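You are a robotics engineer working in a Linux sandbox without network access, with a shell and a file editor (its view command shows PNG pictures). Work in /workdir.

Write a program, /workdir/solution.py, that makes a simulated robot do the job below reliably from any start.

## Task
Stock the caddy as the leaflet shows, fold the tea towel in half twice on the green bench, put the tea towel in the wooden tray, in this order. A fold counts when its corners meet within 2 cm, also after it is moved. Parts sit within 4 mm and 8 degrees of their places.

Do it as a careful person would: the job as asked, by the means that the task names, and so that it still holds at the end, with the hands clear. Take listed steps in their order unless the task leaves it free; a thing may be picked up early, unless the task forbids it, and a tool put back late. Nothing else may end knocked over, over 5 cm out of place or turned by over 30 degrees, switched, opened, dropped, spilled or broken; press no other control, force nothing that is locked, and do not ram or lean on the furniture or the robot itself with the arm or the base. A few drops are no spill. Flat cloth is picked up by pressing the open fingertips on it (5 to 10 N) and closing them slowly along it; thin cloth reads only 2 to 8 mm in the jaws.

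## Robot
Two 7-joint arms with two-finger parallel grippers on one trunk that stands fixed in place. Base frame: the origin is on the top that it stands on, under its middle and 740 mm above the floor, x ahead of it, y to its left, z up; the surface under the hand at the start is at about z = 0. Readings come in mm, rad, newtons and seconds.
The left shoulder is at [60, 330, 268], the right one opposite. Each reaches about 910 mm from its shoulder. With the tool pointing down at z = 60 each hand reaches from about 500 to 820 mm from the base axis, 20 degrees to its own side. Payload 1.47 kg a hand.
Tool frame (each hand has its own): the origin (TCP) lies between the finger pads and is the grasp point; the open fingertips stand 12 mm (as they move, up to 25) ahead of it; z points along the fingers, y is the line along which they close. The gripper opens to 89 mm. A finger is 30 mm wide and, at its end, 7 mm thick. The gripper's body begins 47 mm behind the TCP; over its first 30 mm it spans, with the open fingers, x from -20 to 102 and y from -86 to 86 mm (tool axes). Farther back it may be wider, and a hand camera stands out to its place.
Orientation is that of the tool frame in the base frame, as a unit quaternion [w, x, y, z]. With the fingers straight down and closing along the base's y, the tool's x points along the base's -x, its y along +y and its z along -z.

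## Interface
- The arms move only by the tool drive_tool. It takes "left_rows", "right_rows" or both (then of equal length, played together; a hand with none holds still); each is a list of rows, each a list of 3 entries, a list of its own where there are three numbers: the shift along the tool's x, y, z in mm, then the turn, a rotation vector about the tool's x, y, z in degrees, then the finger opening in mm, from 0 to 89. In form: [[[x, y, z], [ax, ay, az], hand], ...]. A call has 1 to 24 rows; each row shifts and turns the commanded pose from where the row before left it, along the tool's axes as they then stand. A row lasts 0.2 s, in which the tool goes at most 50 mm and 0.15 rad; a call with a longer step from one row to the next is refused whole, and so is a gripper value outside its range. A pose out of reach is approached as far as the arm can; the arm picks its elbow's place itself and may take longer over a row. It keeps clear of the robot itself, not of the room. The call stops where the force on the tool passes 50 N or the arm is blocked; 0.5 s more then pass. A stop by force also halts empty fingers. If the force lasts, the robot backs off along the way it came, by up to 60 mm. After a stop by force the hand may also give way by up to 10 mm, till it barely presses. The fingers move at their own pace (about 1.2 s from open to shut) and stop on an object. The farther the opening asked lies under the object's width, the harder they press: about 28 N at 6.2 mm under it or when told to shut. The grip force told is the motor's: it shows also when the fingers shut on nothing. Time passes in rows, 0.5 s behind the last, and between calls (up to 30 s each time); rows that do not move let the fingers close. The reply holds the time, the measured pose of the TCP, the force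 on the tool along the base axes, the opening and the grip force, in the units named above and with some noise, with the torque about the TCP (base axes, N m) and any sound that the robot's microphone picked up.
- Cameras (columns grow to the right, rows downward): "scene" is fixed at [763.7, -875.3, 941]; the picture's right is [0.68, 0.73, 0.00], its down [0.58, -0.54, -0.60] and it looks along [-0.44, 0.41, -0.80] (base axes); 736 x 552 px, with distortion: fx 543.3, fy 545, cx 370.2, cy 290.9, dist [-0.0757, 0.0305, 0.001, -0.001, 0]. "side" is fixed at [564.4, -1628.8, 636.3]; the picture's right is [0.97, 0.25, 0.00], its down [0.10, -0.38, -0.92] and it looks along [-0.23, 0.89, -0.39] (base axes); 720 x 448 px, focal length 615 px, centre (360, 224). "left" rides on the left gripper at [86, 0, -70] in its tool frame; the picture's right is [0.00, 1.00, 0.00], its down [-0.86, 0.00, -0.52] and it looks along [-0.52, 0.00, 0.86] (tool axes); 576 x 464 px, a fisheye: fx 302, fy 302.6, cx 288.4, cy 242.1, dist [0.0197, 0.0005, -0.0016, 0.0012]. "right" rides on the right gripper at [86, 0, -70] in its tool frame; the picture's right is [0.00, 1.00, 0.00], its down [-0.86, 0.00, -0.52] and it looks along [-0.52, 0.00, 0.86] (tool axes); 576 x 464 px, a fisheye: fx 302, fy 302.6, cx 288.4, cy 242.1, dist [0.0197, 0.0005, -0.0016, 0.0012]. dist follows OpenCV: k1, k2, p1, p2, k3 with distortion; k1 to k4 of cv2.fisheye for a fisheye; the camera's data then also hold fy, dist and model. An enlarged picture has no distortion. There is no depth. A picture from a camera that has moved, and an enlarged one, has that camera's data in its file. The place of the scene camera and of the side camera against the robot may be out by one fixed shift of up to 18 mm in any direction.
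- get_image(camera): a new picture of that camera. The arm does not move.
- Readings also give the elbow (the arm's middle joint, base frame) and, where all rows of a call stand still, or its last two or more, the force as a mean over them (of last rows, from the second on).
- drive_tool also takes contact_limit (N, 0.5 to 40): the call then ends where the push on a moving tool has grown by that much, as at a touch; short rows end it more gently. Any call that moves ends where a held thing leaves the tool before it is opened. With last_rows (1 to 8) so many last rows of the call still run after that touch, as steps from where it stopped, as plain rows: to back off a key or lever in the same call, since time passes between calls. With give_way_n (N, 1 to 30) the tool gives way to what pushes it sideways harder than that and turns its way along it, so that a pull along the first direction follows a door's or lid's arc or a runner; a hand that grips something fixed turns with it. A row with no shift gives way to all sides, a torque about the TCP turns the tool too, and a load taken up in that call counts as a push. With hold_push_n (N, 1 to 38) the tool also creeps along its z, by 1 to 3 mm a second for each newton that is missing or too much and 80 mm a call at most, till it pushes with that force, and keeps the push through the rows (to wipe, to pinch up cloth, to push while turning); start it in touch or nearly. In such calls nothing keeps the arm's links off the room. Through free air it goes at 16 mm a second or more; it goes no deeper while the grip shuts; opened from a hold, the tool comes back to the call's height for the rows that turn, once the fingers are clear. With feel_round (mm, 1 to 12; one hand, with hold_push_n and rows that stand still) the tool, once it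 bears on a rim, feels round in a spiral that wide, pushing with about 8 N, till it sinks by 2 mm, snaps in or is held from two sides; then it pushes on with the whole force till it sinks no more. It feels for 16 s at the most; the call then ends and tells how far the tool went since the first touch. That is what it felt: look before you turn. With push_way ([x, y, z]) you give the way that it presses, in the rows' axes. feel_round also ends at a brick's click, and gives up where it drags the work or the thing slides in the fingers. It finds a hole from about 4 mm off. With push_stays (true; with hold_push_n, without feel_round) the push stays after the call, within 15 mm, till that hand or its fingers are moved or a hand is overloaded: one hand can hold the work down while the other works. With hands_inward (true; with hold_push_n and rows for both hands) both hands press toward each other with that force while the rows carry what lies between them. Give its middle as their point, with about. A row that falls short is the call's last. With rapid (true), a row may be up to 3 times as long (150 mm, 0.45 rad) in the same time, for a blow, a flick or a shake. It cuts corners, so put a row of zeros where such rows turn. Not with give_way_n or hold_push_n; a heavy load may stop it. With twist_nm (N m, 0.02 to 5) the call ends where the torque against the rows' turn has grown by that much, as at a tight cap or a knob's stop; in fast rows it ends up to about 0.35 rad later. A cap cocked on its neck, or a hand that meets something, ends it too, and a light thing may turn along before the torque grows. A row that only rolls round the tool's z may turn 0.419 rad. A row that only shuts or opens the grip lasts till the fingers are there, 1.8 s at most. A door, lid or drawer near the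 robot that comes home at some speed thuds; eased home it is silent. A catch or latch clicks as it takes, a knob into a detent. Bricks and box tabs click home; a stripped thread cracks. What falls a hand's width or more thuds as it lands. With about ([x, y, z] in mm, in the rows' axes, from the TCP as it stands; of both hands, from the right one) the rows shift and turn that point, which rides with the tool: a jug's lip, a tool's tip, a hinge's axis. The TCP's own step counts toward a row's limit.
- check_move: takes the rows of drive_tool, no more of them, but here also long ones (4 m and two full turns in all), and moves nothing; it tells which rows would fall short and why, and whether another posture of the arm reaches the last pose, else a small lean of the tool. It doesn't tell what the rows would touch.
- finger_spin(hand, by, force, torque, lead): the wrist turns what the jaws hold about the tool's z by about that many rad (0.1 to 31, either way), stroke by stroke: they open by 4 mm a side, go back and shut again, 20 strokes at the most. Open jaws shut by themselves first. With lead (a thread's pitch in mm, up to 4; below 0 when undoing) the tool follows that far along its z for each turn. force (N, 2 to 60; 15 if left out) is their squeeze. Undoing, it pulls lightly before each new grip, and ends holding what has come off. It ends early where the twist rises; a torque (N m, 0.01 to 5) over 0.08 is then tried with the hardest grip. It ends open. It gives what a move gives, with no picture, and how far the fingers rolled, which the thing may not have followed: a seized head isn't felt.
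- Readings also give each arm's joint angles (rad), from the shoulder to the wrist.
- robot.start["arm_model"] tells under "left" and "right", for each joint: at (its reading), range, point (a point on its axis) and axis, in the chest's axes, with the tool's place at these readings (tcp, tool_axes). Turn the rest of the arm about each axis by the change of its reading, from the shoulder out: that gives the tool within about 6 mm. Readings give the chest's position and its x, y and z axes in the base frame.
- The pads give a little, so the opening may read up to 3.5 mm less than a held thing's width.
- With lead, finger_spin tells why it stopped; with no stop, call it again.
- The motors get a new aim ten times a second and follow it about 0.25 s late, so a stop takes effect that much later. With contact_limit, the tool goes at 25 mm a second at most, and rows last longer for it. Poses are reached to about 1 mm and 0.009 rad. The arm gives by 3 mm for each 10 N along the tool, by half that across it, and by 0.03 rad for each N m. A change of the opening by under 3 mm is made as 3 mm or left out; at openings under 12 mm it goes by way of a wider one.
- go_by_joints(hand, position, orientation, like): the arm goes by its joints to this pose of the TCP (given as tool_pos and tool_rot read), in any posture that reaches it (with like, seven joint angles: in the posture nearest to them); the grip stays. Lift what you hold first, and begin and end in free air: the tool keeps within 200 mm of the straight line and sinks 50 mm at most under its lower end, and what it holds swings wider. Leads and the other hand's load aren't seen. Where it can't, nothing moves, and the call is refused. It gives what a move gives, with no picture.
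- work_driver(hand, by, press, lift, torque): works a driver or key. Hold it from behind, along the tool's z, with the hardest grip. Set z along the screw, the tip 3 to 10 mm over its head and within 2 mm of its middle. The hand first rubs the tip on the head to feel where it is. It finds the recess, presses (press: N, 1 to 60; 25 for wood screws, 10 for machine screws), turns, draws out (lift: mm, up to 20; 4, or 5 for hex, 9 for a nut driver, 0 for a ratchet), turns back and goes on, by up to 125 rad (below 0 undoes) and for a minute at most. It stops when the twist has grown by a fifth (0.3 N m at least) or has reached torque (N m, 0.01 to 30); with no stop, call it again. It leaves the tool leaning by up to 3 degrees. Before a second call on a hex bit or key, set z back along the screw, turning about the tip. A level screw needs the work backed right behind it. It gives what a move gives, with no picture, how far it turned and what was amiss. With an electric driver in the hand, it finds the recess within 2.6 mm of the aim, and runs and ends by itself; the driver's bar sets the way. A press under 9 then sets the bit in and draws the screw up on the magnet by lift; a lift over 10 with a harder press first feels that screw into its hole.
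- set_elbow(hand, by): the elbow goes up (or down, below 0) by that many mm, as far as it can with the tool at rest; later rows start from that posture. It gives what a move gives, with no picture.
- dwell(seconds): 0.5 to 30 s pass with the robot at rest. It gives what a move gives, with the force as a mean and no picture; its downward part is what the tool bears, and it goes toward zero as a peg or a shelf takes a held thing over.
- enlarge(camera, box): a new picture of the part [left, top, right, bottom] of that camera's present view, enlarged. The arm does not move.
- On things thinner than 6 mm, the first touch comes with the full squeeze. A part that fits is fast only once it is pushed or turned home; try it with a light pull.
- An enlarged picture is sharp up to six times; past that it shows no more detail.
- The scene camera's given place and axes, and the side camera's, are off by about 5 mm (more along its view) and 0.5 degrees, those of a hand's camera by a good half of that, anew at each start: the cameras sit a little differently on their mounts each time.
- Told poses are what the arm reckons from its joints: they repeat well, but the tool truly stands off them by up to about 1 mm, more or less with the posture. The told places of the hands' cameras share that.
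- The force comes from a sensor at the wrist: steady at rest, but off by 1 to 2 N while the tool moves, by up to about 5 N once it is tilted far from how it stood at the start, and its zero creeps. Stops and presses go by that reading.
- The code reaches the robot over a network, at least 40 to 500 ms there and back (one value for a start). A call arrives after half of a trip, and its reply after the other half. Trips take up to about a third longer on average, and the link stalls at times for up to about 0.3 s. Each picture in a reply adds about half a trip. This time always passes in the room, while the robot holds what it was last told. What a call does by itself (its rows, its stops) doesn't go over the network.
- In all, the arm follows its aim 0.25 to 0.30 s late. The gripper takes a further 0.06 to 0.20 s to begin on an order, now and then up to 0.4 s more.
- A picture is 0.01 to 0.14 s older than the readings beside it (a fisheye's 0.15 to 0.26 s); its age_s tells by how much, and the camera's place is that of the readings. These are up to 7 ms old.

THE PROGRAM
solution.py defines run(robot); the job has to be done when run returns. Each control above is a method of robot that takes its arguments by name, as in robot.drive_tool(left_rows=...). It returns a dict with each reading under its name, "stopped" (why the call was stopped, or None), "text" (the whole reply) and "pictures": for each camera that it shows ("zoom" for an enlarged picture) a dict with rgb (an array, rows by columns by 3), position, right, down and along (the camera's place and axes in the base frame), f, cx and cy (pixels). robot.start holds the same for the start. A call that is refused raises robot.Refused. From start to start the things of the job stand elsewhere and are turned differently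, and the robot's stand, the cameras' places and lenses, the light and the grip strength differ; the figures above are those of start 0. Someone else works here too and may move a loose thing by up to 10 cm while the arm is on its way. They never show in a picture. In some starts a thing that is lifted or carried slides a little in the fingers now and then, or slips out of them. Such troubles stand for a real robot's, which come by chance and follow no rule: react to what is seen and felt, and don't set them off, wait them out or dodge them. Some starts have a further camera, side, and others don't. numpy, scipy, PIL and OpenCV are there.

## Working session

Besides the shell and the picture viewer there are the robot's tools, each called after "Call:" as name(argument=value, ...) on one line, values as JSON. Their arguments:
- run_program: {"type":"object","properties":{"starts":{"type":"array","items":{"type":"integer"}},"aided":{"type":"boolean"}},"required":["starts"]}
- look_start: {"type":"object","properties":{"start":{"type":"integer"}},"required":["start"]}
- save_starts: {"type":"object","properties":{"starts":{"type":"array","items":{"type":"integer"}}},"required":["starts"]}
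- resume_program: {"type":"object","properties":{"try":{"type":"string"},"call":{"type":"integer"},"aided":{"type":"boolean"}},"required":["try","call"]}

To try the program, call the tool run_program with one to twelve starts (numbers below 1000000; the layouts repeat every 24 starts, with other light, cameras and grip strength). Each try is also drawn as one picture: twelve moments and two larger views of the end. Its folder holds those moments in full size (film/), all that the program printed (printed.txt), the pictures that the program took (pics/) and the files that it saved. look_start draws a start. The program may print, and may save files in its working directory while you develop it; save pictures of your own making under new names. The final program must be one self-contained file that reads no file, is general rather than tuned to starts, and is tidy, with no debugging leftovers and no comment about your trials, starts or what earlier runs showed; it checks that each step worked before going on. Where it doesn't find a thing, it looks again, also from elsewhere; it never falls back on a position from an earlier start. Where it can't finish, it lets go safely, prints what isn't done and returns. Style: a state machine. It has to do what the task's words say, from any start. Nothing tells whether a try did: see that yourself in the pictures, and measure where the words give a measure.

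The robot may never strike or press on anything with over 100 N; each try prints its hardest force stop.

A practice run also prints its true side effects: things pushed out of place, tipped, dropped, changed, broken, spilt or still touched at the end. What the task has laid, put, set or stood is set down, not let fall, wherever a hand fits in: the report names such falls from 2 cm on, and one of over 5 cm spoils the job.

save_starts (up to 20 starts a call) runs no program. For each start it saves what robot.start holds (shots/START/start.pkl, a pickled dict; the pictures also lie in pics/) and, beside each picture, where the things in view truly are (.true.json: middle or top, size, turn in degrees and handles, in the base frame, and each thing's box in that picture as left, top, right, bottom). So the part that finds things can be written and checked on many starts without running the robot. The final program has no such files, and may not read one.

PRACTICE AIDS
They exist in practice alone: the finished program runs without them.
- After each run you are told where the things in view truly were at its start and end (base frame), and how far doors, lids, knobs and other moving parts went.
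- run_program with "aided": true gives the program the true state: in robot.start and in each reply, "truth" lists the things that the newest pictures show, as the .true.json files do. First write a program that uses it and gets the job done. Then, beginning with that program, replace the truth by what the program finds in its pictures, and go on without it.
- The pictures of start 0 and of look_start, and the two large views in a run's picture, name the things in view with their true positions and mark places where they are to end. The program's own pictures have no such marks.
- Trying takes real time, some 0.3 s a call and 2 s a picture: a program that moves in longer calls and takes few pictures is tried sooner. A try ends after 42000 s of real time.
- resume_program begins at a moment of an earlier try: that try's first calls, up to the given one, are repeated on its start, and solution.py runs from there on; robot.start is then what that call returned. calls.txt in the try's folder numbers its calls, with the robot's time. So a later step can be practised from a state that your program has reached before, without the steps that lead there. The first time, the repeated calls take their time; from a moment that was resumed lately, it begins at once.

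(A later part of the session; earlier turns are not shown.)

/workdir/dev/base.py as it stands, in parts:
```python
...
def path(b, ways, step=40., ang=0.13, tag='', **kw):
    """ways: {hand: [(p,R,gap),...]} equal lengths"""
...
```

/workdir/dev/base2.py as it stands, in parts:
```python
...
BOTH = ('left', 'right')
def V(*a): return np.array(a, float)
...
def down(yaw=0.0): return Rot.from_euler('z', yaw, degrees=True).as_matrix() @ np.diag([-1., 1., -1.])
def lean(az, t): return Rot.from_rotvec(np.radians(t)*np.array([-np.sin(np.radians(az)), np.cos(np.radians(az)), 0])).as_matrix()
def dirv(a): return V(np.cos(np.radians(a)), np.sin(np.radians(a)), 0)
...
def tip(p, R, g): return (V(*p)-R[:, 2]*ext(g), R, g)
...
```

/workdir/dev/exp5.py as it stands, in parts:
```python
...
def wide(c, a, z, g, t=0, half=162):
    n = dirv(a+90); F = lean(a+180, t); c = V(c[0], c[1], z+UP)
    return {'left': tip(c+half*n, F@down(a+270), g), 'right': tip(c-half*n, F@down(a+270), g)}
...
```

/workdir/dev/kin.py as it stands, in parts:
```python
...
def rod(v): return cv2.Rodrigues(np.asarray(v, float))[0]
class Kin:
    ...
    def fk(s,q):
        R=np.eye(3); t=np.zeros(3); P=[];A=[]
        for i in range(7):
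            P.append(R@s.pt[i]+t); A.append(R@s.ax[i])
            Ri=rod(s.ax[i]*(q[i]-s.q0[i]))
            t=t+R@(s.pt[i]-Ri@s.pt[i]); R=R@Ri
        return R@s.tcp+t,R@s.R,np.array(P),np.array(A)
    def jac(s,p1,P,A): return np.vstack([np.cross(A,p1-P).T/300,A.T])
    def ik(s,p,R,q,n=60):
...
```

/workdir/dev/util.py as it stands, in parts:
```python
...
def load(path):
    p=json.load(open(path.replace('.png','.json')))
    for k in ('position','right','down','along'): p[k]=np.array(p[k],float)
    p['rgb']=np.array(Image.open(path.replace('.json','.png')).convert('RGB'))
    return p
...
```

View /tmp/m.png

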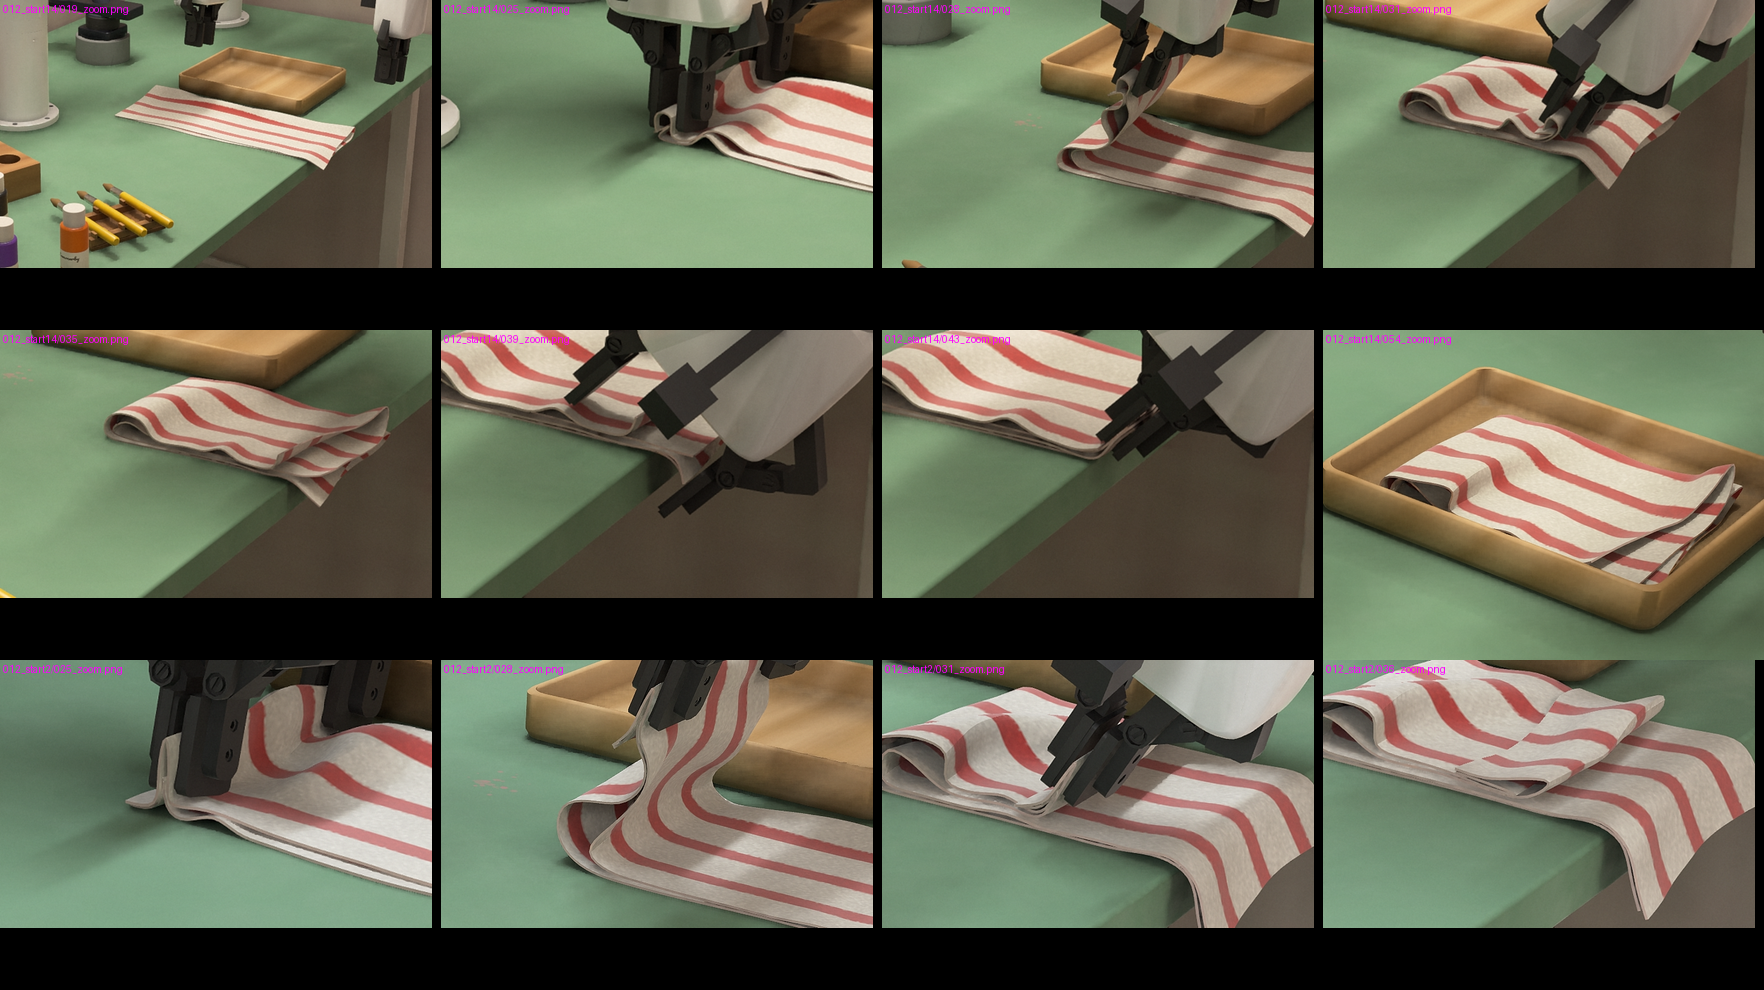

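```bash
cd /workdir && for s in 8 14 2; do echo == $s; grep -A1 -E '^(hang|elbow|laid )' runs/012_start$s/log.txt | head -16 | sed -E 's/l: err.*r: err/r: err/; s/^ +l .* r /   r /' | cut -c1-150; done; cat dev/mock.py; cat dev/kin.py; tail -5 runs/012_start8/printed.txt
```

```text
== 8
hang0 30.1 None r: err [-1.0, 0.1, -0.9] 0.4deg F[0.7, -0.1, -0.4] gap 2.4(28.2)
   r [327.8, -230.8, 157.8] q[-0.11, -0.7, 0.641, 2.787, 0.187, 0.93, -0.223]
elbow 31.3 None [0.124, -0.62, 0.401, 2.789, -0.023, 0.916, -0.058] [328.0, -230.8, 158.1]
hang1 33.3 None r: err [0.4, 0.5, -0.0] 0.3deg F[0.6, -0.2, -0.4] gap 2.4(28.1)
   r [249.4, -154.4, 157.9] q[0.183, -0.616, 0.742, 2.676, 0.126, 1.159, 0.55]
elbow 34.5 None [0.449, -0.513, 0.487, 2.677, -0.042, 1.152, 0.707] [249.6, -154.4, 157.5]
hang 38.2 stopped in row 7 (right hand): the arm was blocked (upper arm on something outside); the commanded pose is now the measured one r: err [0.0,
   r [202.0, -239.1, 156.9] q[0.543, -0.866, 0.344, 2.899, -0.019, 1.344, 0.74]
== 14
hang0 24.4 None r: err [-0.2, 0.2, 1.1] 0.6deg F[0.2, 0.3, -0.1] gap 2.4(25.8)
   r [328.6, -230.7, 159.8] q[-0.099, -0.703, 0.623, 2.789, 0.187, 0.929, -0.23]
elbow 25.5 None [0.127, -0.613, 0.387, 2.782, -0.026, 0.92, -0.056] [330.0, -230.9, 159.9]
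hang1 27.2 None r: err [-0.8, -0.3, -0.2] 0.3deg F[0.2, 0.4, 0.1] gap 2.4(25.9)
   r [248.2, -155.2, 157.7] q[0.195, -0.62, 0.733, 2.681, 0.122, 1.159, 0.548]
elbow 28.7 None [0.92, -0.461, 0.035, 2.676, -0.253, 1.185, 0.897] [248.2, -155.1, 157.8]
hang 30.7 None r: err [-0.2, -0.3, -0.4] 0.4deg F[0.4, 0.0, -0.2] gap 2.4(26.0)
   r [201.8, -239.2, 157.2] q[0.88, -0.817, 0.012, 2.89, -0.229, 1.379, 0.967]
laid 34.5 None r: err [-0.1, 0.6, -0.5] 0.3deg F[0.2, -0.1, -0.3] gap 2.4(25.7)
   r [201.9, -110.3, 34.1] q[0.923, -0.007, 0.188, 2.683, -0.227, 0.829, 1.299]
--
elbow 76.9 None [1.154, -0.164, -0.475, 2.224, 0.178, 1.206, 2.168] [336.0, 53.9, 217.9]
## hang 78.5 None r: err [0.3, 0.4, 0.1] 0.4deg F[0.1, 0.3, -0.7] gap 3.5(25.5)
== 2
hang0 22.4 None r: err [0.3, -0.0, 0.5] 0.5deg F[0.5, -0.4, -0.3] gap 2.5(25.7)
   r [329.1, -230.9, 159.2] q[-0.183, -0.731, 0.703, 2.779, 0.262, 0.946, -0.284]
elbow 23.6 None [0.185, -0.602, 0.328, 2.782, -0.066, 0.923, -0.023] [329.4, -231.2, 159.7]
hang1 25.4 None r: err [-0.4, 0.4, 0.3] 0.2deg F[0.9, 0.0, 0.0] gap 2.5(25.4)
   r [248.6, -154.5, 158.2] q[0.246, -0.583, 0.684, 2.674, 0.077, 1.159, 0.593]
elbow 26.6 None [0.648, -0.473, 0.297, 2.674, -0.14, 1.166, 0.794] [249.1, -155.1, 158.0]
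hang 28.5 None r: err [0.1, 1.1, -0.9] 0.3deg F[0.6, -0.1, -0.1] gap 2.5(25.6)
   r [202.1, -237.8, 156.7] q[0.665, -0.84, 0.229, 2.897, -0.098, 1.346, 0.827]
laid 32.3 None r: err [-0.2, -0.8, -0.5] 0.4deg F[1.1, -0.2, 0.0] gap 2.5(25.4)
   r [201.8, -111.7, 34.1] q[0.618, -0.014, 0.492, 2.688, -0.218, 0.827, 1.29]
"""offline kinematic check: python3 dev/mock.py [start]  (runs solution.py on a mock robot)"""
import sys, pickle, numpy as np, os
sys.path.insert(0,'/workdir/dev')
from kin import Kin, rod
from scipy.spatial.transform import Rotation as Rot
H = ('left','right')
def segd(a,b,c,d):
    t=np.linspace(0,1,12)[:,None]; return np.linalg.norm((a+(b-a)*t)[:,None]-(c+(d-c)*t)[None],axis=2).min()
class Mock:
    class Refused(Exception): pass
    def __init__(s, k):
        s.start = pickle.load(open(f'/workdir/shots/{k}/start.pkl','rb')); s.st = dict(s.start); s.n = 0; s.t = 0
        s.K = {h: Kin(s.start, h) for h in H}; s.q = {h: np.array(s.start[h+'_joint angles']) for h in H}
        s.P = {h: list(s.K[h].fk(s.q[h])[:2]) for h in H}
    def reply(s):
        for h in H:
            s.st[h+'_tool_pos'] = s.P[h][0].round(1).tolist(); s.st[h+'_tool_rot'] = np.roll(Rot.from_matrix(s.P[h][1]).as_quat(),1).tolist(); s.st[h+'_joint angles'] = s.q[h].round(2).tolist()
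        s.st['stopped'] = None; s.st['clock'] = round(s.t,1)
        return dict(s.st)
    def set_elbow(s, hand, by):
        s.n += 1; s.q[hand] = s.K[hand].elbow(s.q[hand], by); return s.reply()
    def drive_tool(s, left_rows=None, right_rows=None, **kw):
        s.n += 1; rows = {'left': left_rows, 'right': right_rows}; N = len(left_rows or right_rows); bad = {}; assert N <= 24
        for i in range(N):
            A = {}
            for h in H:
                ok = True
                if rows[h]:
                    d, a, g = rows[h][i]; p, R = s.P[h]; assert np.linalg.norm(d) <= 50 and np.radians(np.linalg.norm(a)) <= .42 and 0 <= g <= 89
                    s.P[h] = [p+R@d, R@rod(np.radians(a))]; s.st[h+'_finger_gap'] = g
                    s.q[h], ok = s.K[h].ik(*s.P[h], s.q[h])
                p, R, P, _ = s.K[h].fk(s.q[h]); A[h] = P; q = s.q[h]; m = np.minimum(q-s.K[h].rng[:,0], s.K[h].rng[:,1]-q); d = np.linalg.norm(P[5]-P[0])
                pole = min(segd(P[k], P[k+1], np.array([30,0,100.]), np.array([-140,0,650.])) for k in (1,3))
                for name, v, ok in (('reach', np.linalg.norm(p-s.P[h][0]), ok), ('far', d, d < 638), ('limit j%d' % (m.argmin()+1), 100*m.min(), m.min() > .03), ('elbowx', P[2:4,0].min(), P[2:4,0].min() > -128), ('elbowy', P[2:4,1].max(), P[2:4,1].max() < 410), ('pole', pole, pole > 95)):
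                    if not ok: bad.setdefault((h, name), []).append((i, round(v), s.P[h][0].round().astype(int).tolist()))
            L, R = A['left'], A['right']; W = {h: s.P[h][0]-247*s.P[h][1][:,2] for h in H}
            m = min(segd(L[3],L[4],R[3],R[4]), segd(L[3],L[4],W['right'],s.P['right'][0]), segd(R[3],R[4],W['left'],s.P['left'][0]))
            if m < 100: bad.setdefault('arms', []).append((i, round(m)))
        s.t += .2*N+.8
        for k, v in bad.items(): print('call', s.n, k, 'rows', v[0][0], '-', v[-1][0], 'of', N, 'min', min(v, key=lambda x: x[1])[1:], 'max', max(v, key=lambda x: x[1])[1:])
        return s.reply()
    def get_image(s, **k): return dict(s.st, truth=[])
    enlarge = get_image
if __name__ == '__main__':
    os.chdir('/workdir/tmp'); open('log.txt','w')
    src = open('/workdir/solution.py').read().replace('DRY = False', 'DRY = True').replace('UP = 14 if DRY', 'UP = 0 if DRY'); g = {}; exec(src, g)
    m = Mock(int(sys.argv[1]) if sys.argv[1:] else 2); g['run'](m); print('calls', m.n, 'time', m.t)
import numpy as np, cv2
def rod(v): return cv2.Rodrigues(np.asarray(v, float))[0]
class Kin:
    def __init__(s, start, h):
        m=start['arm_model'][h]; c=np.array(start['chest position'])
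        s.q0=np.array(m['at']); s.rng=np.array(m['range']); s.pt=np.array(m['point'])+c; s.ax=np.array(m['axis']); s.ax/=np.linalg.norm(s.ax,axis=1)[:,None]
        s.tcp=np.array(m['tcp'])+c; s.R=np.array(m['tool_axes']).T
    def fk(s,q):
        R=np.eye(3); t=np.zeros(3); P=[];A=[]
        for i in range(7):
            P.append(R@s.pt[i]+t); A.append(R@s.ax[i])
            Ri=rod(s.ax[i]*(q[i]-s.q0[i]))
            t=t+R@(s.pt[i]-Ri@s.pt[i]); R=R@Ri
        return R@s.tcp+t,R@s.R,np.array(P),np.array(A)
    def jac(s,p1,P,A): return np.vstack([np.cross(A,p1-P).T/300,A.T])
    def ik(s,p,R,q,n=60):
        q=np.array(q,float)
        for k in range(n):
            p1,R1,P,A=s.fk(q)
            e=np.r_[(p-p1)/300,cv2.Rodrigues(R@R1.T)[0].ravel()]
            if np.abs(e).max()<1e-3: return q,True
            J=s.jac(p1,P,A)
            e*=min(1,.2/np.linalg.norm(e))
            q=np.clip(q+J.T@np.linalg.solve(J@J.T+1e-3*np.eye(6),e),s.rng[:,0],s.rng[:,1])
        return q,False
    def elbow(s,q,by):
        p,R,P,A=s.fk(q); z0=P[3,2]
        for k in range(100):
            p1,R1,P,A=s.fk(q); n=np.linalg.svd(s.jac(p1,P,A))[2][-1]
            c=[s.ik(p,R,np.clip(q+d*.04*n,s.rng[:,0],s.rng[:,1])) for d in(1,-1)]
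            c=[(np.sign(by)*s.fk(x)[2][3,2],x) for x,ok in c if ok]; z,x=max(c,key=lambda t:t[0])
            if z<=np.sign(by)*P[3,2]+.02 or abs(P[3,2]-z0)>=abs(by): break
            q=x
        return q
    ~~~~^^^^^^^^^^^^^^^^^^^^^^^^^^^^^^^^^^^^^^^^^^^^^^^^^^^^^^^^^^^^^^^
  File "solution.py", line 51, in go
    if r['stopped'] and 'blocked' in r['stopped']: raise RuntimeError(r['stopped'])
                                                   ^^^^^^^^^^^^^^^^^^^^^^^^^^^^^^^^
RuntimeError: stopped in row 7 (right hand): the arm was blocked (upper arm on something outside); the commanded pose is now the measured one
```

```bash
cd /workdir
cat > tmp/swivel.py <<'EOF'
import sys, pickle, numpy as np
sys.path.insert(0,'/workdir/dev')
from kin import Kin, rod
exec(open('/workdir/dev/base2.py').read()); exec(open('/workdir/dev/exp5.py').read())
st = pickle.load(open('/workdir/shots/8/start.pkl','rb'))
def interp(ws, h):
    out=[]
    for a,b in zip(ws,ws[1:]):
        p0,R0,_=a[h]; p1,R1,_=b[h]; rv=Rot.from_matrix(R0.T@R1).as_rotvec(); n=int(max(1,np.linalg.norm(p1-p0)/22,np.linalg.norm(rv)/.08))
        out+=[(p0+(p1-p0)*(i+1)/n, R0@rod(rv*(i+1)/n)) for i in range(n)]
    return out
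def swivels(K,q,n=30,d=.08):
    p,R,_,_=K.fk(q); out=[q]
    for sg in (1,-1):
        x=q.copy(); prev=None
        for k in range(n):
            p1,R1,P,A=K.fk(x); v=np.linalg.svd(K.jac(p1,P,A))[2][-1]
            v=v*np.sign(v@prev) if prev is not None else v*np.sign(v[0])*sg
            prev=v; x,ok=K.ik(p,R,x+d*v)
            if not ok: break
            out.append(x)
    return sorted(out,key=lambda x:x[0])
if __name__=='__main__':
  C0=(306.5,-303); a0=-1
  for T in (22,30):
    ws=[wide(C0,a0,1,0),wide(C0,a0,60,0), wide((335,-300),-2,110,0), wide((400,-285),-14,135,0), wide((445,-240),-30,135,0,3), wide((465,-205),-46,135,0,8), wide((472,-155),-60,135,0,14),wide((410,-135),-80,135,0,20),wide((364,-245),-90,132,0,T),wide((364,-240),-90,122,0,T), wide((364,-120),-90,12,0,22)]
    for h in BOTH:
        K=Kin(st,h); q=np.array(st[h+'_joint angles'])
        pre=[{'right':(V(*st['right_tool_pos']),down(0),0),'left':(V(*st['left_tool_pos']),down(0),0)},{'right': (V(300,-650,300), down(60), 0), 'left': (V(460,-80,250), down(60), 0)}, {'right': (V(330,-550,220), down(180), 0), 'left': (V(400,-120,200), down(180), 0)}, wide(C0,a0,110,0), ws[0]]
        for p,R in interp(pre,h): q,ok=K.ik(p,R,q)
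        print(T,h,'natural',q.round(2))
        for q0 in swivels(K,q)[::3]:
            x=q0; ex=[];ey=[];ez=[];mm=[];oks=[]
            for p,R in interp(ws,h):
                x,ok=K.ik(p,R,x); P=K.fk(x)[2]; ex.append(P[2:4,0].min()); ey.append(P[2:4,1].max()); ez.append(P[3,2]); mm.append(np.minimum(x-K.rng[:,0],K.rng[:,1]-x).min()); oks.append(ok)
            if all(oks): print('  ',q0.round(2),'minx %.0f maxy %.0f minz %.0f margin %.2f'%(min(ex),max(ey),min(ez),min(mm)), x.round(2))
EOF
python3 tmp/swivel.py
```

```text
22 left natural [ 1.33  0.52 -0.26  1.98  0.21  0.66  2.49]
   [ 0.41  0.66  0.72  1.95 -0.63  0.77  3.05] minx 196 maxy 362 minz 385 margin 0.03 [-0.12  1.05  0.98  1.69 -0.82  0.64  1.11]
   [ 0.41  0.66  0.72  1.95 -0.63  0.77  3.05] minx 196 maxy 362 minz 385 margin 0.03 [-0.12  1.05  0.98  1.69 -0.82  0.64  1.11]
   [ 0.41  0.66  0.72  1.95 -0.63  0.77  3.05] minx 196 maxy 362 minz 385 margin 0.03 [-0.12  1.05  0.98  1.69 -0.82  0.64  1.11]
   [ 0.42  0.65  0.71  1.95 -0.62  0.76  3.05] minx 194 maxy 361 minz 386 margin 0.04 [-0.11  1.04  0.97  1.69 -0.81  0.64  1.1 ]
   [ 0.54  0.6   0.58  1.96 -0.49  0.72  2.97] minx 174 maxy 343 minz 399 margin 0.12 [-0.04  0.96  0.86  1.71 -0.64  0.57  1.01]
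   [ 0.66  0.56  0.45  1.97 -0.37  0.69  2.89] minx 156 maxy 325 minz 410 margin 0.19 [ 0.04  0.88  0.75  1.73 -0.46  0.52  0.9 ]
   [ 0.79  0.53  0.31  1.98 -0.25  0.67  2.81] minx 140 maxy 305 minz 419 margin 0.26 [ 0.14  0.82  0.64  1.74 -0.27  0.49  0.78]
   [ 0.92  0.51  0.17  1.98 -0.14  0.65  2.73] minx 126 maxy 287 minz 425 margin 0.34 [ 0.24  0.77  0.52  1.75 -0.08  0.47  0.66]
   [ 1.06  0.51  0.03  1.99 -0.02  0.65  2.65] minx 113 maxy 270 minz 430 margin 0.40 [0.35 0.73 0.4  1.75 0.1  0.47 0.54]
   [ 1.19  0.51 -0.11  1.99  0.09  0.65  2.57] minx 100 maxy 254 minz 433 margin 0.47 [0.46 0.71 0.28 1.74 0.27 0.49 0.43]
   [ 1.33  0.52 -0.26  1.98  0.21  0.66  2.49] minx 85 maxy 239 minz 434 margin 0.53 [0.57 0.7  0.15 1.73 0.42 0.51 0.33]
   [ 1.46  0.55 -0.39  1.98  0.33  0.68  2.42] minx 69 maxy 225 minz 434 margin 0.59 [0.68 0.69 0.02 1.72 0.55 0.54 0.25]
   [ 1.59  0.58 -0.53  1.97  0.45  0.71  2.34] minx 51 maxy 211 minz 432 margin 0.66 [ 0.79  0.7  -0.1   1.71  0.67  0.58  0.18]
   [ 1.7   0.63 -0.66  1.96  0.57  0.74  2.26] minx 31 maxy 198 minz 430 margin 0.73 [ 0.89  0.71 -0.22  1.7   0.78  0.62  0.12]
   [ 1.81  0.7  -0.79  1.95  0.69  0.8   2.18] minx 10 maxy 184 minz 426 margin 0.81 [ 0.98  0.73 -0.34  1.69  0.88  0.67  0.07]
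   [ 1.91  0.78 -0.92  1.93  0.82  0.86  2.1 ] minx -14 maxy 170 minz 422 margin 0.89 [ 1.08  0.76 -0.46  1.68  0.98  0.72  0.02]
   [ 1.99  0.87 -1.04  1.92  0.95  0.95  2.04] minx -37 maxy 154 minz 416 margin 0.96 [ 1.17  0.8  -0.59  1.67  1.08  0.79 -0.02]
   [ 2.06  0.98 -1.15  1.9   1.07  1.04  1.98] minx -60 maxy 136 minz 408 margin 0.94 [ 1.26  0.86 -0.73  1.66  1.19  0.86 -0.06]
   [ 2.11  1.1  -1.25  1.89  1.19  1.15  1.93] minx -79 maxy 121 minz 397 margin 0.90 [ 1.36  0.94 -0.88  1.65  1.31  0.96 -0.09]
   [ 2.15  1.24 -1.35  1.88  1.31  1.27  1.9 ] minx -94 maxy 109 minz 366 margin 0.86 [ 1.45  1.04 -1.03  1.64  1.44  1.08 -0.11]
   [ 2.17  1.37 -1.45  1.88  1.42  1.4   1.87] minx -104 maxy 99 minz 332 margin 0.72 [ 1.52  1.17 -1.19  1.64  1.58  1.21 -0.12]
22 right natural [-0.28 -0.15 -0.26  2.93 -0.11  0.36 -1.98]
   [-1.61 -0.36  1.31  2.88  0.8   0.5  -2.61] minx -204 maxy -73 minz 190 margin 0.18 [-0.39 -1.85  1.53  2.55  1.3   1.89  0.11]
   [-1.52 -0.29  1.19  2.89  0.67  0.45 -2.52] minx -209 maxy -82 minz 206 margin 0.23 [-0.38 -1.79  1.54  2.56  1.28  1.84  0.12]
   [-1.41 -0.24  1.05  2.9   0.54  0.42 -2.43] minx -214 maxy -94 minz 225 margin 0.27 [-0.38 -1.72  1.55  2.56  1.25  1.78  0.14]
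   [-1.29 -0.21  0.9   2.91  0.43  0.39 -2.36] minx -218 maxy -109 minz 248 margin 0.26 [-0.38 -1.64  1.56  2.57  1.22  1.7   0.16]
   [-1.15 -0.18  0.74  2.92  0.34  0.38 -2.29] minx -221 maxy -127 minz 276 margin 0.25 [-0.37 -1.54  1.57  2.57  1.18  1.62  0.19]
   [-1.01 -0.17  0.58  2.92  0.25  0.37 -2.23] minx -224 maxy -147 minz 308 margin 0.25 [-0.37 -1.43  1.59  2.58  1.13  1.53  0.23]
   [-0.87 -0.16  0.41  2.93  0.17  0.36 -2.18] minx -224 maxy -170 minz 337 margin 0.24 [-0.37 -1.3   1.6   2.59  1.07  1.42  0.27]
   [-0.72 -0.15  0.24  2.93  0.1   0.36 -2.13] minx -223 maxy -183 minz 363 margin 0.24 [-0.37 -1.15  1.61  2.6   0.99  1.3   0.34]
   [-0.57 -0.15  0.08  2.93  0.03  0.36 -2.08] minx -218 maxy -191 minz 389 margin 0.24 [-0.38 -0.98  1.62  2.62  0.88  1.17  0.42]
   [-0.42 -0.15 -0.09  2.93 -0.04  0.36 -2.03] minx -210 maxy -203 minz 414 margin 0.24 [-0.38 -0.79  1.63  2.64  0.73  1.04  0.54]
   [-0.28 -0.15 -0.26  2.93 -0.11  0.36 -1.98] minx -199 maxy -220 minz 436 margin 0.24 [-0.39 -0.58  1.62  2.66  0.54  0.92  0.69]
   [-0.13 -0.16 -0.43  2.93 -0.18  0.36 -1.93] minx -185 maxy -241 minz 455 margin 0.24 [-0.39 -0.37  1.58  2.68  0.28  0.84  0.9 ]
   [ 0.02 -0.17 -0.59  2.92 -0.26  0.37 -1.88] minx -171 maxy -272 minz 471 margin 0.25 [-0.33 -0.12  1.46  2.69 -0.07  0.81  1.17]
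   [ 0.16 -0.19 -0.75  2.92 -0.35  0.38 -1.82] minx -157 maxy -283 minz 483 margin 0.25 [-0.   -0.03  1.12  2.69 -0.19  0.82  1.27]
   [ 0.29 -0.21 -0.91  2.91 -0.45  0.4  -1.75] minx -143 maxy -284 minz 491 margin 0.25 [ 0.22 -0.02  0.89  2.69 -0.21  0.82  1.28]
   [ 0.41 -0.25 -1.06  2.9  -0.56  0.42 -1.67] minx -130 maxy -285 minz 498 margin 0.25 [ 0.38 -0.02  0.73  2.69 -0.21  0.83  1.28]
   [ 0.52 -0.3  -1.2   2.89 -0.68  0.45 -1.59] minx -119 maxy -285 minz 502 margin 0.25 [ 0.51 -0.01  0.6   2.69 -0.22  0.83  1.29]
   [ 0.61 -0.37 -1.32  2.88 -0.81  0.51 -1.49] minx -112 maxy -285 minz 505 margin 0.25 [ 0.61 -0.01  0.5   2.69 -0.22  0.83  1.29]
   [ 0.68 -0.47 -1.41  2.86 -0.95  0.58 -1.4 ] minx -117 maxy -286 minz 501 margin 0.25 [ 0.7  -0.01  0.41  2.69 -0.22  0.83  1.29]
   [ 0.73 -0.6  -1.47  2.84 -1.08  0.69 -1.31] minx -122 maxy -286 minz 489 margin 0.26 [ 0.8  -0.01  0.31  2.69 -0.22  0.83  1.29]
   [ 0.75 -0.74 -1.51  2.82 -1.19  0.81 -1.24] minx -129 maxy -286 minz 471 margin 0.26 [ 0.92 -0.01  0.19  2.69 -0.23  0.83  1.29]
30 left natural [ 1.33  0.52 -0.26  1.98  0.21  0.66  2.49]
   [ 0.41  0.66  0.72  1.95 -0.63  0.77  3.05] minx 196 maxy 362 minz 386 margin 0.03 [-0.11  1.04  0.97  1.69 -0.82  0.64  1.11]
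   [ 0.41  0.66  0.72  1.95 -0.63  0.77  3.05] minx 196 maxy 362 minz 386 margin 0.03 [-0.11  1.04  0.97  1.69 -0.82  0.64  1.11]
   [ 0.41  0.66  0.72  1.95 -0.63  0.77  3.05] minx 196 maxy 362 minz 386 margin 0.03 [-0.11  1.04  0.97  1.69 -0.82  0.64  1.11]
   [ 0.42  0.65  0.71  1.95 -0.62  0.76  3.05] minx 194 maxy 361 minz 388 margin 0.04 [-0.11  1.04  0.96  1.7  -0.8   0.63  1.1 ]
   [ 0.54  0.6   0.58  1.96 -0.49  0.72  2.97] minx 174 maxy 343 minz 403 margin 0.12 [-0.03  0.95  0.85  1.71 -0.63  0.57  1.01]
   [ 0.66  0.56  0.45  1.97 -0.37  0.69  2.89] minx 156 maxy 325 minz 417 margin 0.19 [ 0.05  0.88  0.74  1.73 -0.44  0.52  0.89]
   [ 0.79  0.53  0.31  1.98 -0.25  0.67  2.81] minx 140 maxy 305 minz 429 margin 0.26 [ 0.15  0.82  0.62  1.74 -0.25  0.49  0.77]
   [ 0.92  0.51  0.17  1.98 -0.14  0.65  2.73] minx 126 maxy 287 minz 438 margin 0.34 [ 0.25  0.77  0.51  1.75 -0.06  0.47  0.64]
   [ 1.06  0.51  0.03  1.99 -0.02  0.65  2.65] minx 113 maxy 270 minz 444 margin 0.40 [0.36 0.73 0.39 1.75 0.12 0.48 0.52]
   [ 1.19  0.51 -0.11  1.99  0.09  0.65  2.57] minx 100 maxy 254 minz 448 margin 0.47 [0.47 0.71 0.26 1.74 0.29 0.49 0.42]
   [ 1.33  0.52 -0.26  1.98  0.21  0.66  2.49] minx 85 maxy 239 minz 450 margin 0.53 [0.59 0.7  0.13 1.73 0.44 0.52 0.32]
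   [ 1.46  0.55 -0.39  1.98  0.33  0.68  2.42] minx 69 maxy 225 minz 451 margin 0.59 [0.69 0.69 0.01 1.72 0.57 0.55 0.24]
   [ 1.59  0.58 -0.53  1.97  0.45  0.71  2.34] minx 51 maxy 211 minz 450 margin 0.66 [ 0.8   0.7  -0.11  1.71  0.69  0.59  0.17]
   [ 1.7   0.63 -0.66  1.96  0.57  0.74  2.26] minx 31 maxy 198 minz 448 margin 0.73 [ 0.9   0.71 -0.23  1.7   0.79  0.63  0.11]
   [ 1.81  0.7  -0.79  1.95  0.69  0.8   2.18] minx 10 maxy 184 minz 445 margin 0.81 [ 0.99  0.73 -0.35  1.69  0.89  0.67  0.06]
   [ 1.91  0.78 -0.92  1.93  0.82  0.86  2.1 ] minx -14 maxy 170 minz 440 margin 0.89 [ 1.08  0.76 -0.47  1.68  0.99  0.73  0.02]
   [ 1.99  0.87 -1.04  1.92  0.95  0.95  2.04] minx -37 maxy 154 minz 435 margin 0.96 [ 1.17  0.8  -0.6   1.67  1.09  0.79 -0.02]
   [ 2.06  0.98 -1.15  1.9   1.07  1.04  1.98] minx -60 maxy 136 minz 424 margin 0.94 [ 1.27  0.86 -0.73  1.66  1.19  0.87 -0.06]
   [ 2.11  1.1  -1.25  1.89  1.19  1.15  1.93] minx -79 maxy 121 minz 398 margin 0.90 [ 1.36  0.94 -0.88  1.65  1.31  0.96 -0.09]
   [ 2.15  1.24 -1.35  1.88  1.31  1.27  1.9 ] minx -94 maxy 109 minz 366 margin 0.86 [ 1.45  1.04 -1.04  1.64  1.44  1.08 -0.11]
   [ 2.17  1.37 -1.45  1.88  1.42  1.4   1.87] minx -104 maxy 99 minz 332 margin 0.72 [ 1.52  1.17 -1.2   1.64  1.58  1.21 -0.12]
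30 right natural [-0.28 -0.15 -0.26  2.93 -0.11  0.36 -1.98]
   [-1.61 -0.36  1.31  2.88  0.8   0.5  -2.61] minx -202 maxy -73 minz 188 margin 0.17 [-0.39 -1.85  1.53  2.55  1.3   1.89  0.11]
   [-1.52 -0.29  1.19  2.89  0.67  0.45 -2.52] minx -207 maxy -82 minz 204 margin 0.23 [-0.38 -1.8   1.54  2.56  1.28  1.84  0.12]
   [-1.41 -0.24  1.05  2.9   0.54  0.42 -2.43] minx -212 maxy -94 minz 224 margin 0.27 [-0.38 -1.73  1.55  2.56  1.25  1.78  0.14]
   [-1.29 -0.21  0.9   2.91  0.43  0.39 -2.36] minx -216 maxy -109 minz 246 margin 0.26 [-0.38 -1.65  1.56  2.57  1.22  1.71  0.16]
   [-1.15 -0.18  0.74  2.92  0.34  0.38 -2.29] minx -219 maxy -127 minz 274 margin 0.25 [-0.37 -1.55  1.57  2.57  1.18  1.63  0.19]
   [-1.01 -0.17  0.58  2.92  0.25  0.37 -2.23] minx -222 maxy -147 minz 306 margin 0.25 [-0.37 -1.44  1.58  2.58  1.14  1.53  0.22]
   [-0.87 -0.16  0.41  2.93  0.17  0.36 -2.18] minx -222 maxy -170 minz 336 margin 0.24 [-0.37 -1.31  1.6   2.59  1.07  1.42  0.27]
   [-0.72 -0.15  0.24  2.93  0.1   0.36 -2.13] minx -219 maxy -183 minz 366 margin 0.24 [-0.37 -1.16  1.61  2.6   0.99  1.3   0.33]
   [-0.57 -0.15  0.08  2.93  0.03  0.36 -2.08] minx -212 maxy -190 minz 396 margin 0.24 [-0.38 -0.99  1.62  2.62  0.89  1.18  0.41]
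   [-0.42 -0.15 -0.09  2.93 -0.04  0.36 -2.03] minx -201 maxy -202 minz 425 margin 0.24 [-0.38 -0.8   1.63  2.64  0.75  1.05  0.53]
   [-0.28 -0.15 -0.26  2.93 -0.11  0.36 -1.98] minx -187 maxy -218 minz 452 margin 0.24 [-0.39 -0.6   1.62  2.66  0.55  0.93  0.68]
   [-0.13 -0.16 -0.43  2.93 -0.18  0.36 -1.93] minx -171 maxy -240 minz 474 margin 0.24 [-0.39 -0.38  1.58  2.68  0.29  0.84  0.89]
   [ 0.02 -0.17 -0.59  2.92 -0.26  0.37 -1.88] minx -153 maxy -271 minz 492 margin 0.25 [-0.33 -0.12  1.47  2.69 -0.06  0.81  1.17]
   [ 0.16 -0.19 -0.75  2.92 -0.35  0.38 -1.82] minx -135 maxy -283 minz 505 margin 0.26 [ 0.01 -0.03  1.11  2.69 -0.19  0.82  1.27]
   [ 0.29 -0.21 -0.91  2.91 -0.45  0.4  -1.75] minx -119 maxy -284 minz 515 margin 0.26 [ 0.23 -0.02  0.88  2.69 -0.21  0.82  1.28]
   [ 0.41 -0.25 -1.06  2.9  -0.56  0.42 -1.67] minx -109 maxy -285 minz 522 margin 0.27 [ 0.39 -0.02  0.72  2.69 -0.21  0.83  1.28]
   [ 0.52 -0.3  -1.2   2.89 -0.68  0.45 -1.59] minx -107 maxy -285 minz 520 margin 0.28 [ 0.52 -0.01  0.6   2.69 -0.22  0.83  1.29]
   [ 0.61 -0.37 -1.32  2.88 -0.81  0.51 -1.49] minx -112 maxy -285 minz 511 margin 0.29 [ 0.62 -0.01  0.49  2.69 -0.22  0.83  1.29]
   [ 0.68 -0.47 -1.41  2.86 -0.95  0.58 -1.4 ] minx -117 maxy -286 minz 501 margin 0.30 [ 0.71 -0.01  0.4   2.69 -0.22  0.83  1.29]
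   [ 0.73 -0.6  -1.47  2.84 -1.08  0.69 -1.31] minx -122 maxy -286 minz 489 margin 0.32 [ 0.8  -0.01  0.31  2.69 -0.22  0.83  1.29]
   [ 0.75 -0.74 -1.51  2.82 -1.19  0.81 -1.24] minx -129 maxy -286 minz 471 margin 0.33 [ 0.91 -0.01  0.2   2.69 -0.23  0.83  1.29]
```

```bash
cd /workdir && cat > tmp/opt1.py <<'EOF'
import sys, pickle, numpy as np
sys.path.insert(0,'/workdir/dev'); sys.path.insert(0,'/workdir/tmp')
from swivel import *
HALF=135
def W(c,a,z,tl,tr,g=0):
    n=dirv(a+90); c=V(c[0],c[1],z)
    return {'left': tip(c+HALF*n, lean(a+180,tl)@down(a+270), g), 'right': tip(c-HALF*n, lean(a+180,tr)@down(a+270), g)}
C0=(306.5,-303)
def ev(ws,h,q0,verbose=False):
    K=Kin(st,h); x=q0; rec=[]
    for a,b in zip(ws,ws[1:]):
        r=[]
        for p,R in interp([a,b],h):
            x,ok=K.ik(p,R,x); P=K.fk(x)[2]; r.append((P[2:4,0].min(),-P[2:4,1].max(),np.minimum(x-K.rng[:,0],K.rng[:,1]-x).min(),-np.linalg.norm(P[5]-P[0]),ok))
        rec.append(np.min(r,axis=0))
        if verbose: print('    ',b[h][0].round(),rec[-1].round(2),x.round(2))
    return np.min(rec,axis=0)
ws=[W(C0,-1,1,0,0),W(C0,-1,60,0,0),W((340,-298),-2,108,0,0),W((410,-275),-16,133,0,0),W((450,-230),-34,133,4,0),W((462,-185),-52,133,10,8),W((440,-150),-70,133,16,18),W((385,-170),-86,133,22,26),W((362,-245),-90,132,22,28),W((362,-240),-90,122,22,28),W((362,-120),-90,12,22,22)]
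for h in BOTH:
    K=Kin(st,h); q=np.array(st[h+'_joint angles'])
    pre=[{'right':(V(*st['right_tool_pos']),down(0),0),'left':(V(*st['left_tool_pos']),down(0),0)},{'right': (V(300,-650,300), down(60), 0), 'left': (V(460,-80,250), down(60), 0)}, {'right': (V(330,-550,220), down(180), 0), 'left': (V(400,-120,200), down(180), 0)}, W(C0,-1,110,0,0), ws[0]]
    for p,R in interp(pre,h): q,ok=K.ik(p,R,q)
    if h=='left': print(ev(ws,h,q,True)); continue
    S=swivels(K,q)
    for q0 in S[len(S)//2::3]: print(q0.round(2),ev(ws,h,q0).round(2))
    ev(ws,h,S[-16],True)
for w in ws: print((w['left'][0]+(w['left'][0]-w['right'][0])*46/270).round()[:2], (w['right'][0]-(w['left'][0]-w['right'][0])*46/270).round()[:2])
EOF
python3 tmp/opt1.py
```

```text
     [ 309. -168.   84.] [  86.79 -197.88    0.51 -485.3     1.  ] [ 1.37  0.48 -0.29  1.86  0.18  0.83  2.54]
     [ 345. -163.  132.] [  88.88 -207.84    0.55 -506.04    1.  ] [ 1.32  0.44 -0.32  1.76  0.16  0.97  2.48]
     [ 447. -145.  157.] [  99.05 -203.8     0.68 -554.3     1.  ] [ 1.12  0.56 -0.3   1.5   0.18  1.11  2.07]
     [ 524. -117.  157.] [ 134.95 -189.74    1.09 -567.08    1.  ] [ 0.96  0.62 -0.26  1.42  0.16  1.06  1.65]
     [566. -99. 157.] [ 159.83 -205.91    1.45 -564.42    1.  ] [ 0.84  0.6  -0.19  1.47  0.19  0.92  1.25]
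     [565. -98. 156.] [ 171.12 -227.99    1.47 -553.93    1.  ] [ 0.73  0.55 -0.08  1.57  0.26  0.8   0.85]
     [ 519. -151.  156.] [ 173.61 -232.68    1.52 -537.59    1.  ] [0.7  0.54 0.06 1.61 0.35 0.74 0.58]
     [ 497. -236.  155.] [ 181.87 -220.01    1.34 -579.91    1.  ] [0.8  0.72 0.07 1.33 0.28 0.82 0.68]
     [ 497. -231.  145.] [ 194.02 -192.61    1.35 -574.73    1.  ] [0.8  0.71 0.07 1.37 0.29 0.79 0.67]
     [ 497. -111.   35.] [ 192.68 -232.48    1.32 -560.61    1.  ] [0.59 0.64 0.16 1.84 0.44 0.46 0.33]
[ 8.67941075e+01 -2.32683456e+02  5.14391583e-01 -5.79914287e+02
  1.00000000e+00]
[-0.24 -0.19 -0.2   2.97 -0.11  0.36 -1.9 ] [-1.7098e+02  2.1974e+02  2.0000e-01 -2.8861e+02  1.0000e+00]
[-0.1  -0.19 -0.37  2.96 -0.19  0.36 -1.84] [-1.5418e+02  2.5566e+02  2.1000e-01 -2.8714e+02  1.0000e+00]
[ 0.03 -0.2  -0.53  2.96 -0.29  0.37 -1.78] [-1.3694e+02  2.8224e+02  2.1000e-01 -2.8656e+02  1.0000e+00]
[ 0.16 -0.22 -0.69  2.96 -0.38  0.38 -1.71] [-1.2023e+02  2.8361e+02  2.2000e-01 -2.8656e+02  1.0000e+00]
[ 0.29 -0.25 -0.85  2.95 -0.49  0.4  -1.64] [-1.0476e+02  2.8228e+02  2.3000e-01 -2.8687e+02  1.0000e+00]
[ 0.41 -0.28 -1.    2.94 -0.6   0.43 -1.56] [-1.0164e+02  2.8153e+02  2.4000e-01 -2.8729e+02  1.0000e+00]
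[ 0.53 -0.33 -1.14  2.93 -0.72  0.46 -1.48] [-1.0713e+02  2.8102e+02  2.5000e-01 -2.8774e+02  1.0000e+00]
[ 0.62 -0.4  -1.26  2.91 -0.85  0.52 -1.39] [-1.1211e+02  2.8065e+02  2.6000e-01 -2.8817e+02  1.0000e+00]
[ 0.7  -0.5  -1.36  2.89 -0.98  0.6  -1.3 ] [-1.1781e+02  2.8034e+02  2.7000e-01 -2.8973e+02  1.0000e+00]
[ 0.75 -0.62 -1.43  2.88 -1.1   0.71 -1.21] [-1.2355e+02  2.8004e+02  2.8000e-01 -2.9171e+02  1.0000e+00]
[ 0.79 -0.77 -1.48  2.86 -1.21  0.83 -1.15] [-1.2966e+02  2.7970e+02  2.9000e-01 -2.9427e+02  1.0000e+00]
     [ 304. -438.   84.] [-9.8850e+01  3.7284e+02  2.4000e-01 -2.1106e+02  1.0000e+00] [ 0.3  -0.6  -0.83  2.9  -0.63  0.78 -1.51]
     [ 335. -433.  132.] [-1.0164e+02  3.8659e+02  3.3000e-01 -2.5192e+02  1.0000e+00] [ 0.37 -0.63 -0.75  2.76 -0.52  0.94 -1.48]
     [ 373. -405.  157.] [ -90.9   392.2     0.43 -284.81    1.  ] [ 0.44 -0.52 -0.66  2.65 -0.38  0.96 -1.22]
     [ 375. -342.  157.] [ -70.75  391.46    0.49 -280.98    1.  ] [ 0.45 -0.5  -0.48  2.67 -0.28  0.93 -0.79]
     [ 354. -265.  157.] [ -78.33  385.32    0.39 -266.34    1.  ] [ 0.45 -0.55 -0.16  2.77 -0.28  0.89 -0.18]
     [ 311. -189.  156.] [ -77.23  361.75    0.39 -269.51    1.  ] [ 0.5  -0.47  0.21  2.7  -0.24  1.02  0.47]
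     [ 250. -169.  155.] [ -54.06  350.09    0.47 -287.29    1.  ] [ 0.53 -0.42  0.41  2.64 -0.15  1.23  0.89]
     [ 227. -234.  154.] [-9.0920e+01  3.6110e+02  3.5000e-01 -2.7068e+02  1.0000e+00] [ 0.53 -0.64  0.35  2.81 -0.14  1.3   0.84]
     [ 227. -229.  144.] [-8.3170e+01  3.7761e+02  3.5000e-01 -2.3680e+02  1.0000e+00] [ 0.53 -0.6   0.36  2.81 -0.14  1.26  0.86]
     [ 227. -111.   35.] [ -65.97  281.53    0.36 -284.77    1.  ] [ 0.49  0.02  0.54  2.65 -0.28  0.83  1.27]
[ 310. -122.] [ 303. -484.]
[ 310. -122.] [ 303. -484.]
[ 346. -117.] [ 334. -479.]
[ 460. -101.] [ 360. -449.]
[550. -79.] [ 349. -380.]
[602. -70.] [ 317. -294.]
[608. -82.] [ 267. -205.]
[ 565. -149.] [ 204. -172.]
[ 543. -236.] [ 181. -233.]
[ 543. -231.] [ 181. -228.]
[ 543. -111.] [ 181. -111.]
```

```bash
cd /workdir && python3 - <<'EOF'
import json,glob
for k in (0,8):
    f=glob.glob(f'shots/{k}/pics/*scene*.true.json')[0]; d=json.load(open(f))
    T=d['things'] if isinstance(d,dict) else d
    if k==0:
        for t in T: print({a:b for a,b in t.items() if a!='box'})
s=set()
for k in range(28):
    f=glob.glob(f'shots/{k}/pics/*scene*.true.json')[0]; d=json.load(open(f)); T=d['things'] if isinstance(d,dict) else d
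    for t in T:
        if 'bench' in t['name'] or 'tray' in t['name']: s.add(json.dumps({a:b for a,b in t.items() if a!='box'}))
for x in s: print(x[:300])
EOF
```

```text
{'name': 'paint caddy', 'centre': [183.0, -655.0, 23.0], 'size': [240.0, 112.0, 45.0], 'yaw': 106.0, 'tilt': 0, 'foot_top_z': [0.0, 45.0]}
{'name': 'rinsing beaker', 'centre': [331.0, -815.0, 35.0], 'size': [50.0, 50.0, 70.0], 'yaw': 63.0, 'tilt': 0, 'foot_top_z': [0.0, 70.0]}
{'name': 'purple paint bottle', 'centre': [430.0, -783.0, 50.0], 'size': [33.0, 33.0, 100.0], 'yaw': 177.0, 'tilt': 0, 'foot_top_z': [0.0, 100.0]}
{'name': 'orange paint bottle', 'centre': [425.0, -700.0, 50.0], 'size': [33.0, 33.0, 100.0], 'yaw': 159.0, 'tilt': 0, 'foot_top_z': [0.0, 100.0]}
{'name': 'black paint bottle', 'centre': [365.0, -703.0, 50.0], 'size': [33.0, 33.0, 100.0], 'yaw': -179.0, 'tilt': 0, 'foot_top_z': [0.0, 100.0]}
{'name': 'stubby brush', 'centre': [392.0, -639.0, 22.0], 'size': [12.0, 12.0, 150.0], 'yaw': 99.0, 'tilt': 90, 'foot_top_z': [16.0, 28.0]}
{'name': 'stubby brush', 'centre': [385.0, -597.0, 22.0], 'size': [12.0, 12.0, 150.0], 'yaw': 99.0, 'tilt': 90, 'foot_top_z': [16.0, 28.0]}
{'name': 'stubby brush', 'centre': [378.0, -556.0, 22.0], 'size': [12.0, 12.0, 150.0], 'yaw': 99.0, 'tilt': 90, 'foot_top_z': [16.0, 28.0]}
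{'name': 'tea towel', 'centre': [300.0, -306.0, 1.0], 'corners': [[166.0, -119.0, 1.0], [157.0, -482.0, 1.0], [440.0, -485.0, 1.0], [449.0, -121.0, 1.0]], 'top_z': 3.0, 'own_corners': [[449.0, -121.0, 1.0], [166.0, -119.0, 1.0], [157.0, -482.0, 1.0], [440.0, -485.0, 1.0]], 'lies_open': 1.0}
{'name': 'green bench', 'top': [170.0, -280.0, 0.0], 'size': [1480.0, 680.0], 'yaw': 90.0}
{'name': 'towel tray', 'top': [320.0, 10.0, 5.0], 'size': [180.0, 220.0], 'yaw': 90.0}
{'name': 'leaflet', 'centre': [-30.0, -709.0, 133.0], 'size': [420.0, 193.0, 265.0], 'yaw': 90.0, 'tilt': 0, 'foot_top_z': [0.0, 265.0]}
{'name': 'wooden tray', 'centre': [320.0, 10.0, 15.0], 'size': [190.0, 230.0, 30.0], 'yaw': 90.0, 'tilt': 0, 'foot_top_z': [0.0, 30.0]}
{"name": "wooden tray", "centre": [320.0, 10.0, 15.0], "size": [190.0, 230.0, 30.0], "yaw": 90.0, "tilt": 0, "foot_top_z": [0.0, 30.0]}
{"name": "green bench", "top": [170.0, -280.0, 0.0], "size": [1480.0, 680.0], "yaw": 90.0}
{"name": "towel tray", "top": [320.0, 10.0, 5.0], "size": [180.0, 220.0], "yaw": 90.0}
```

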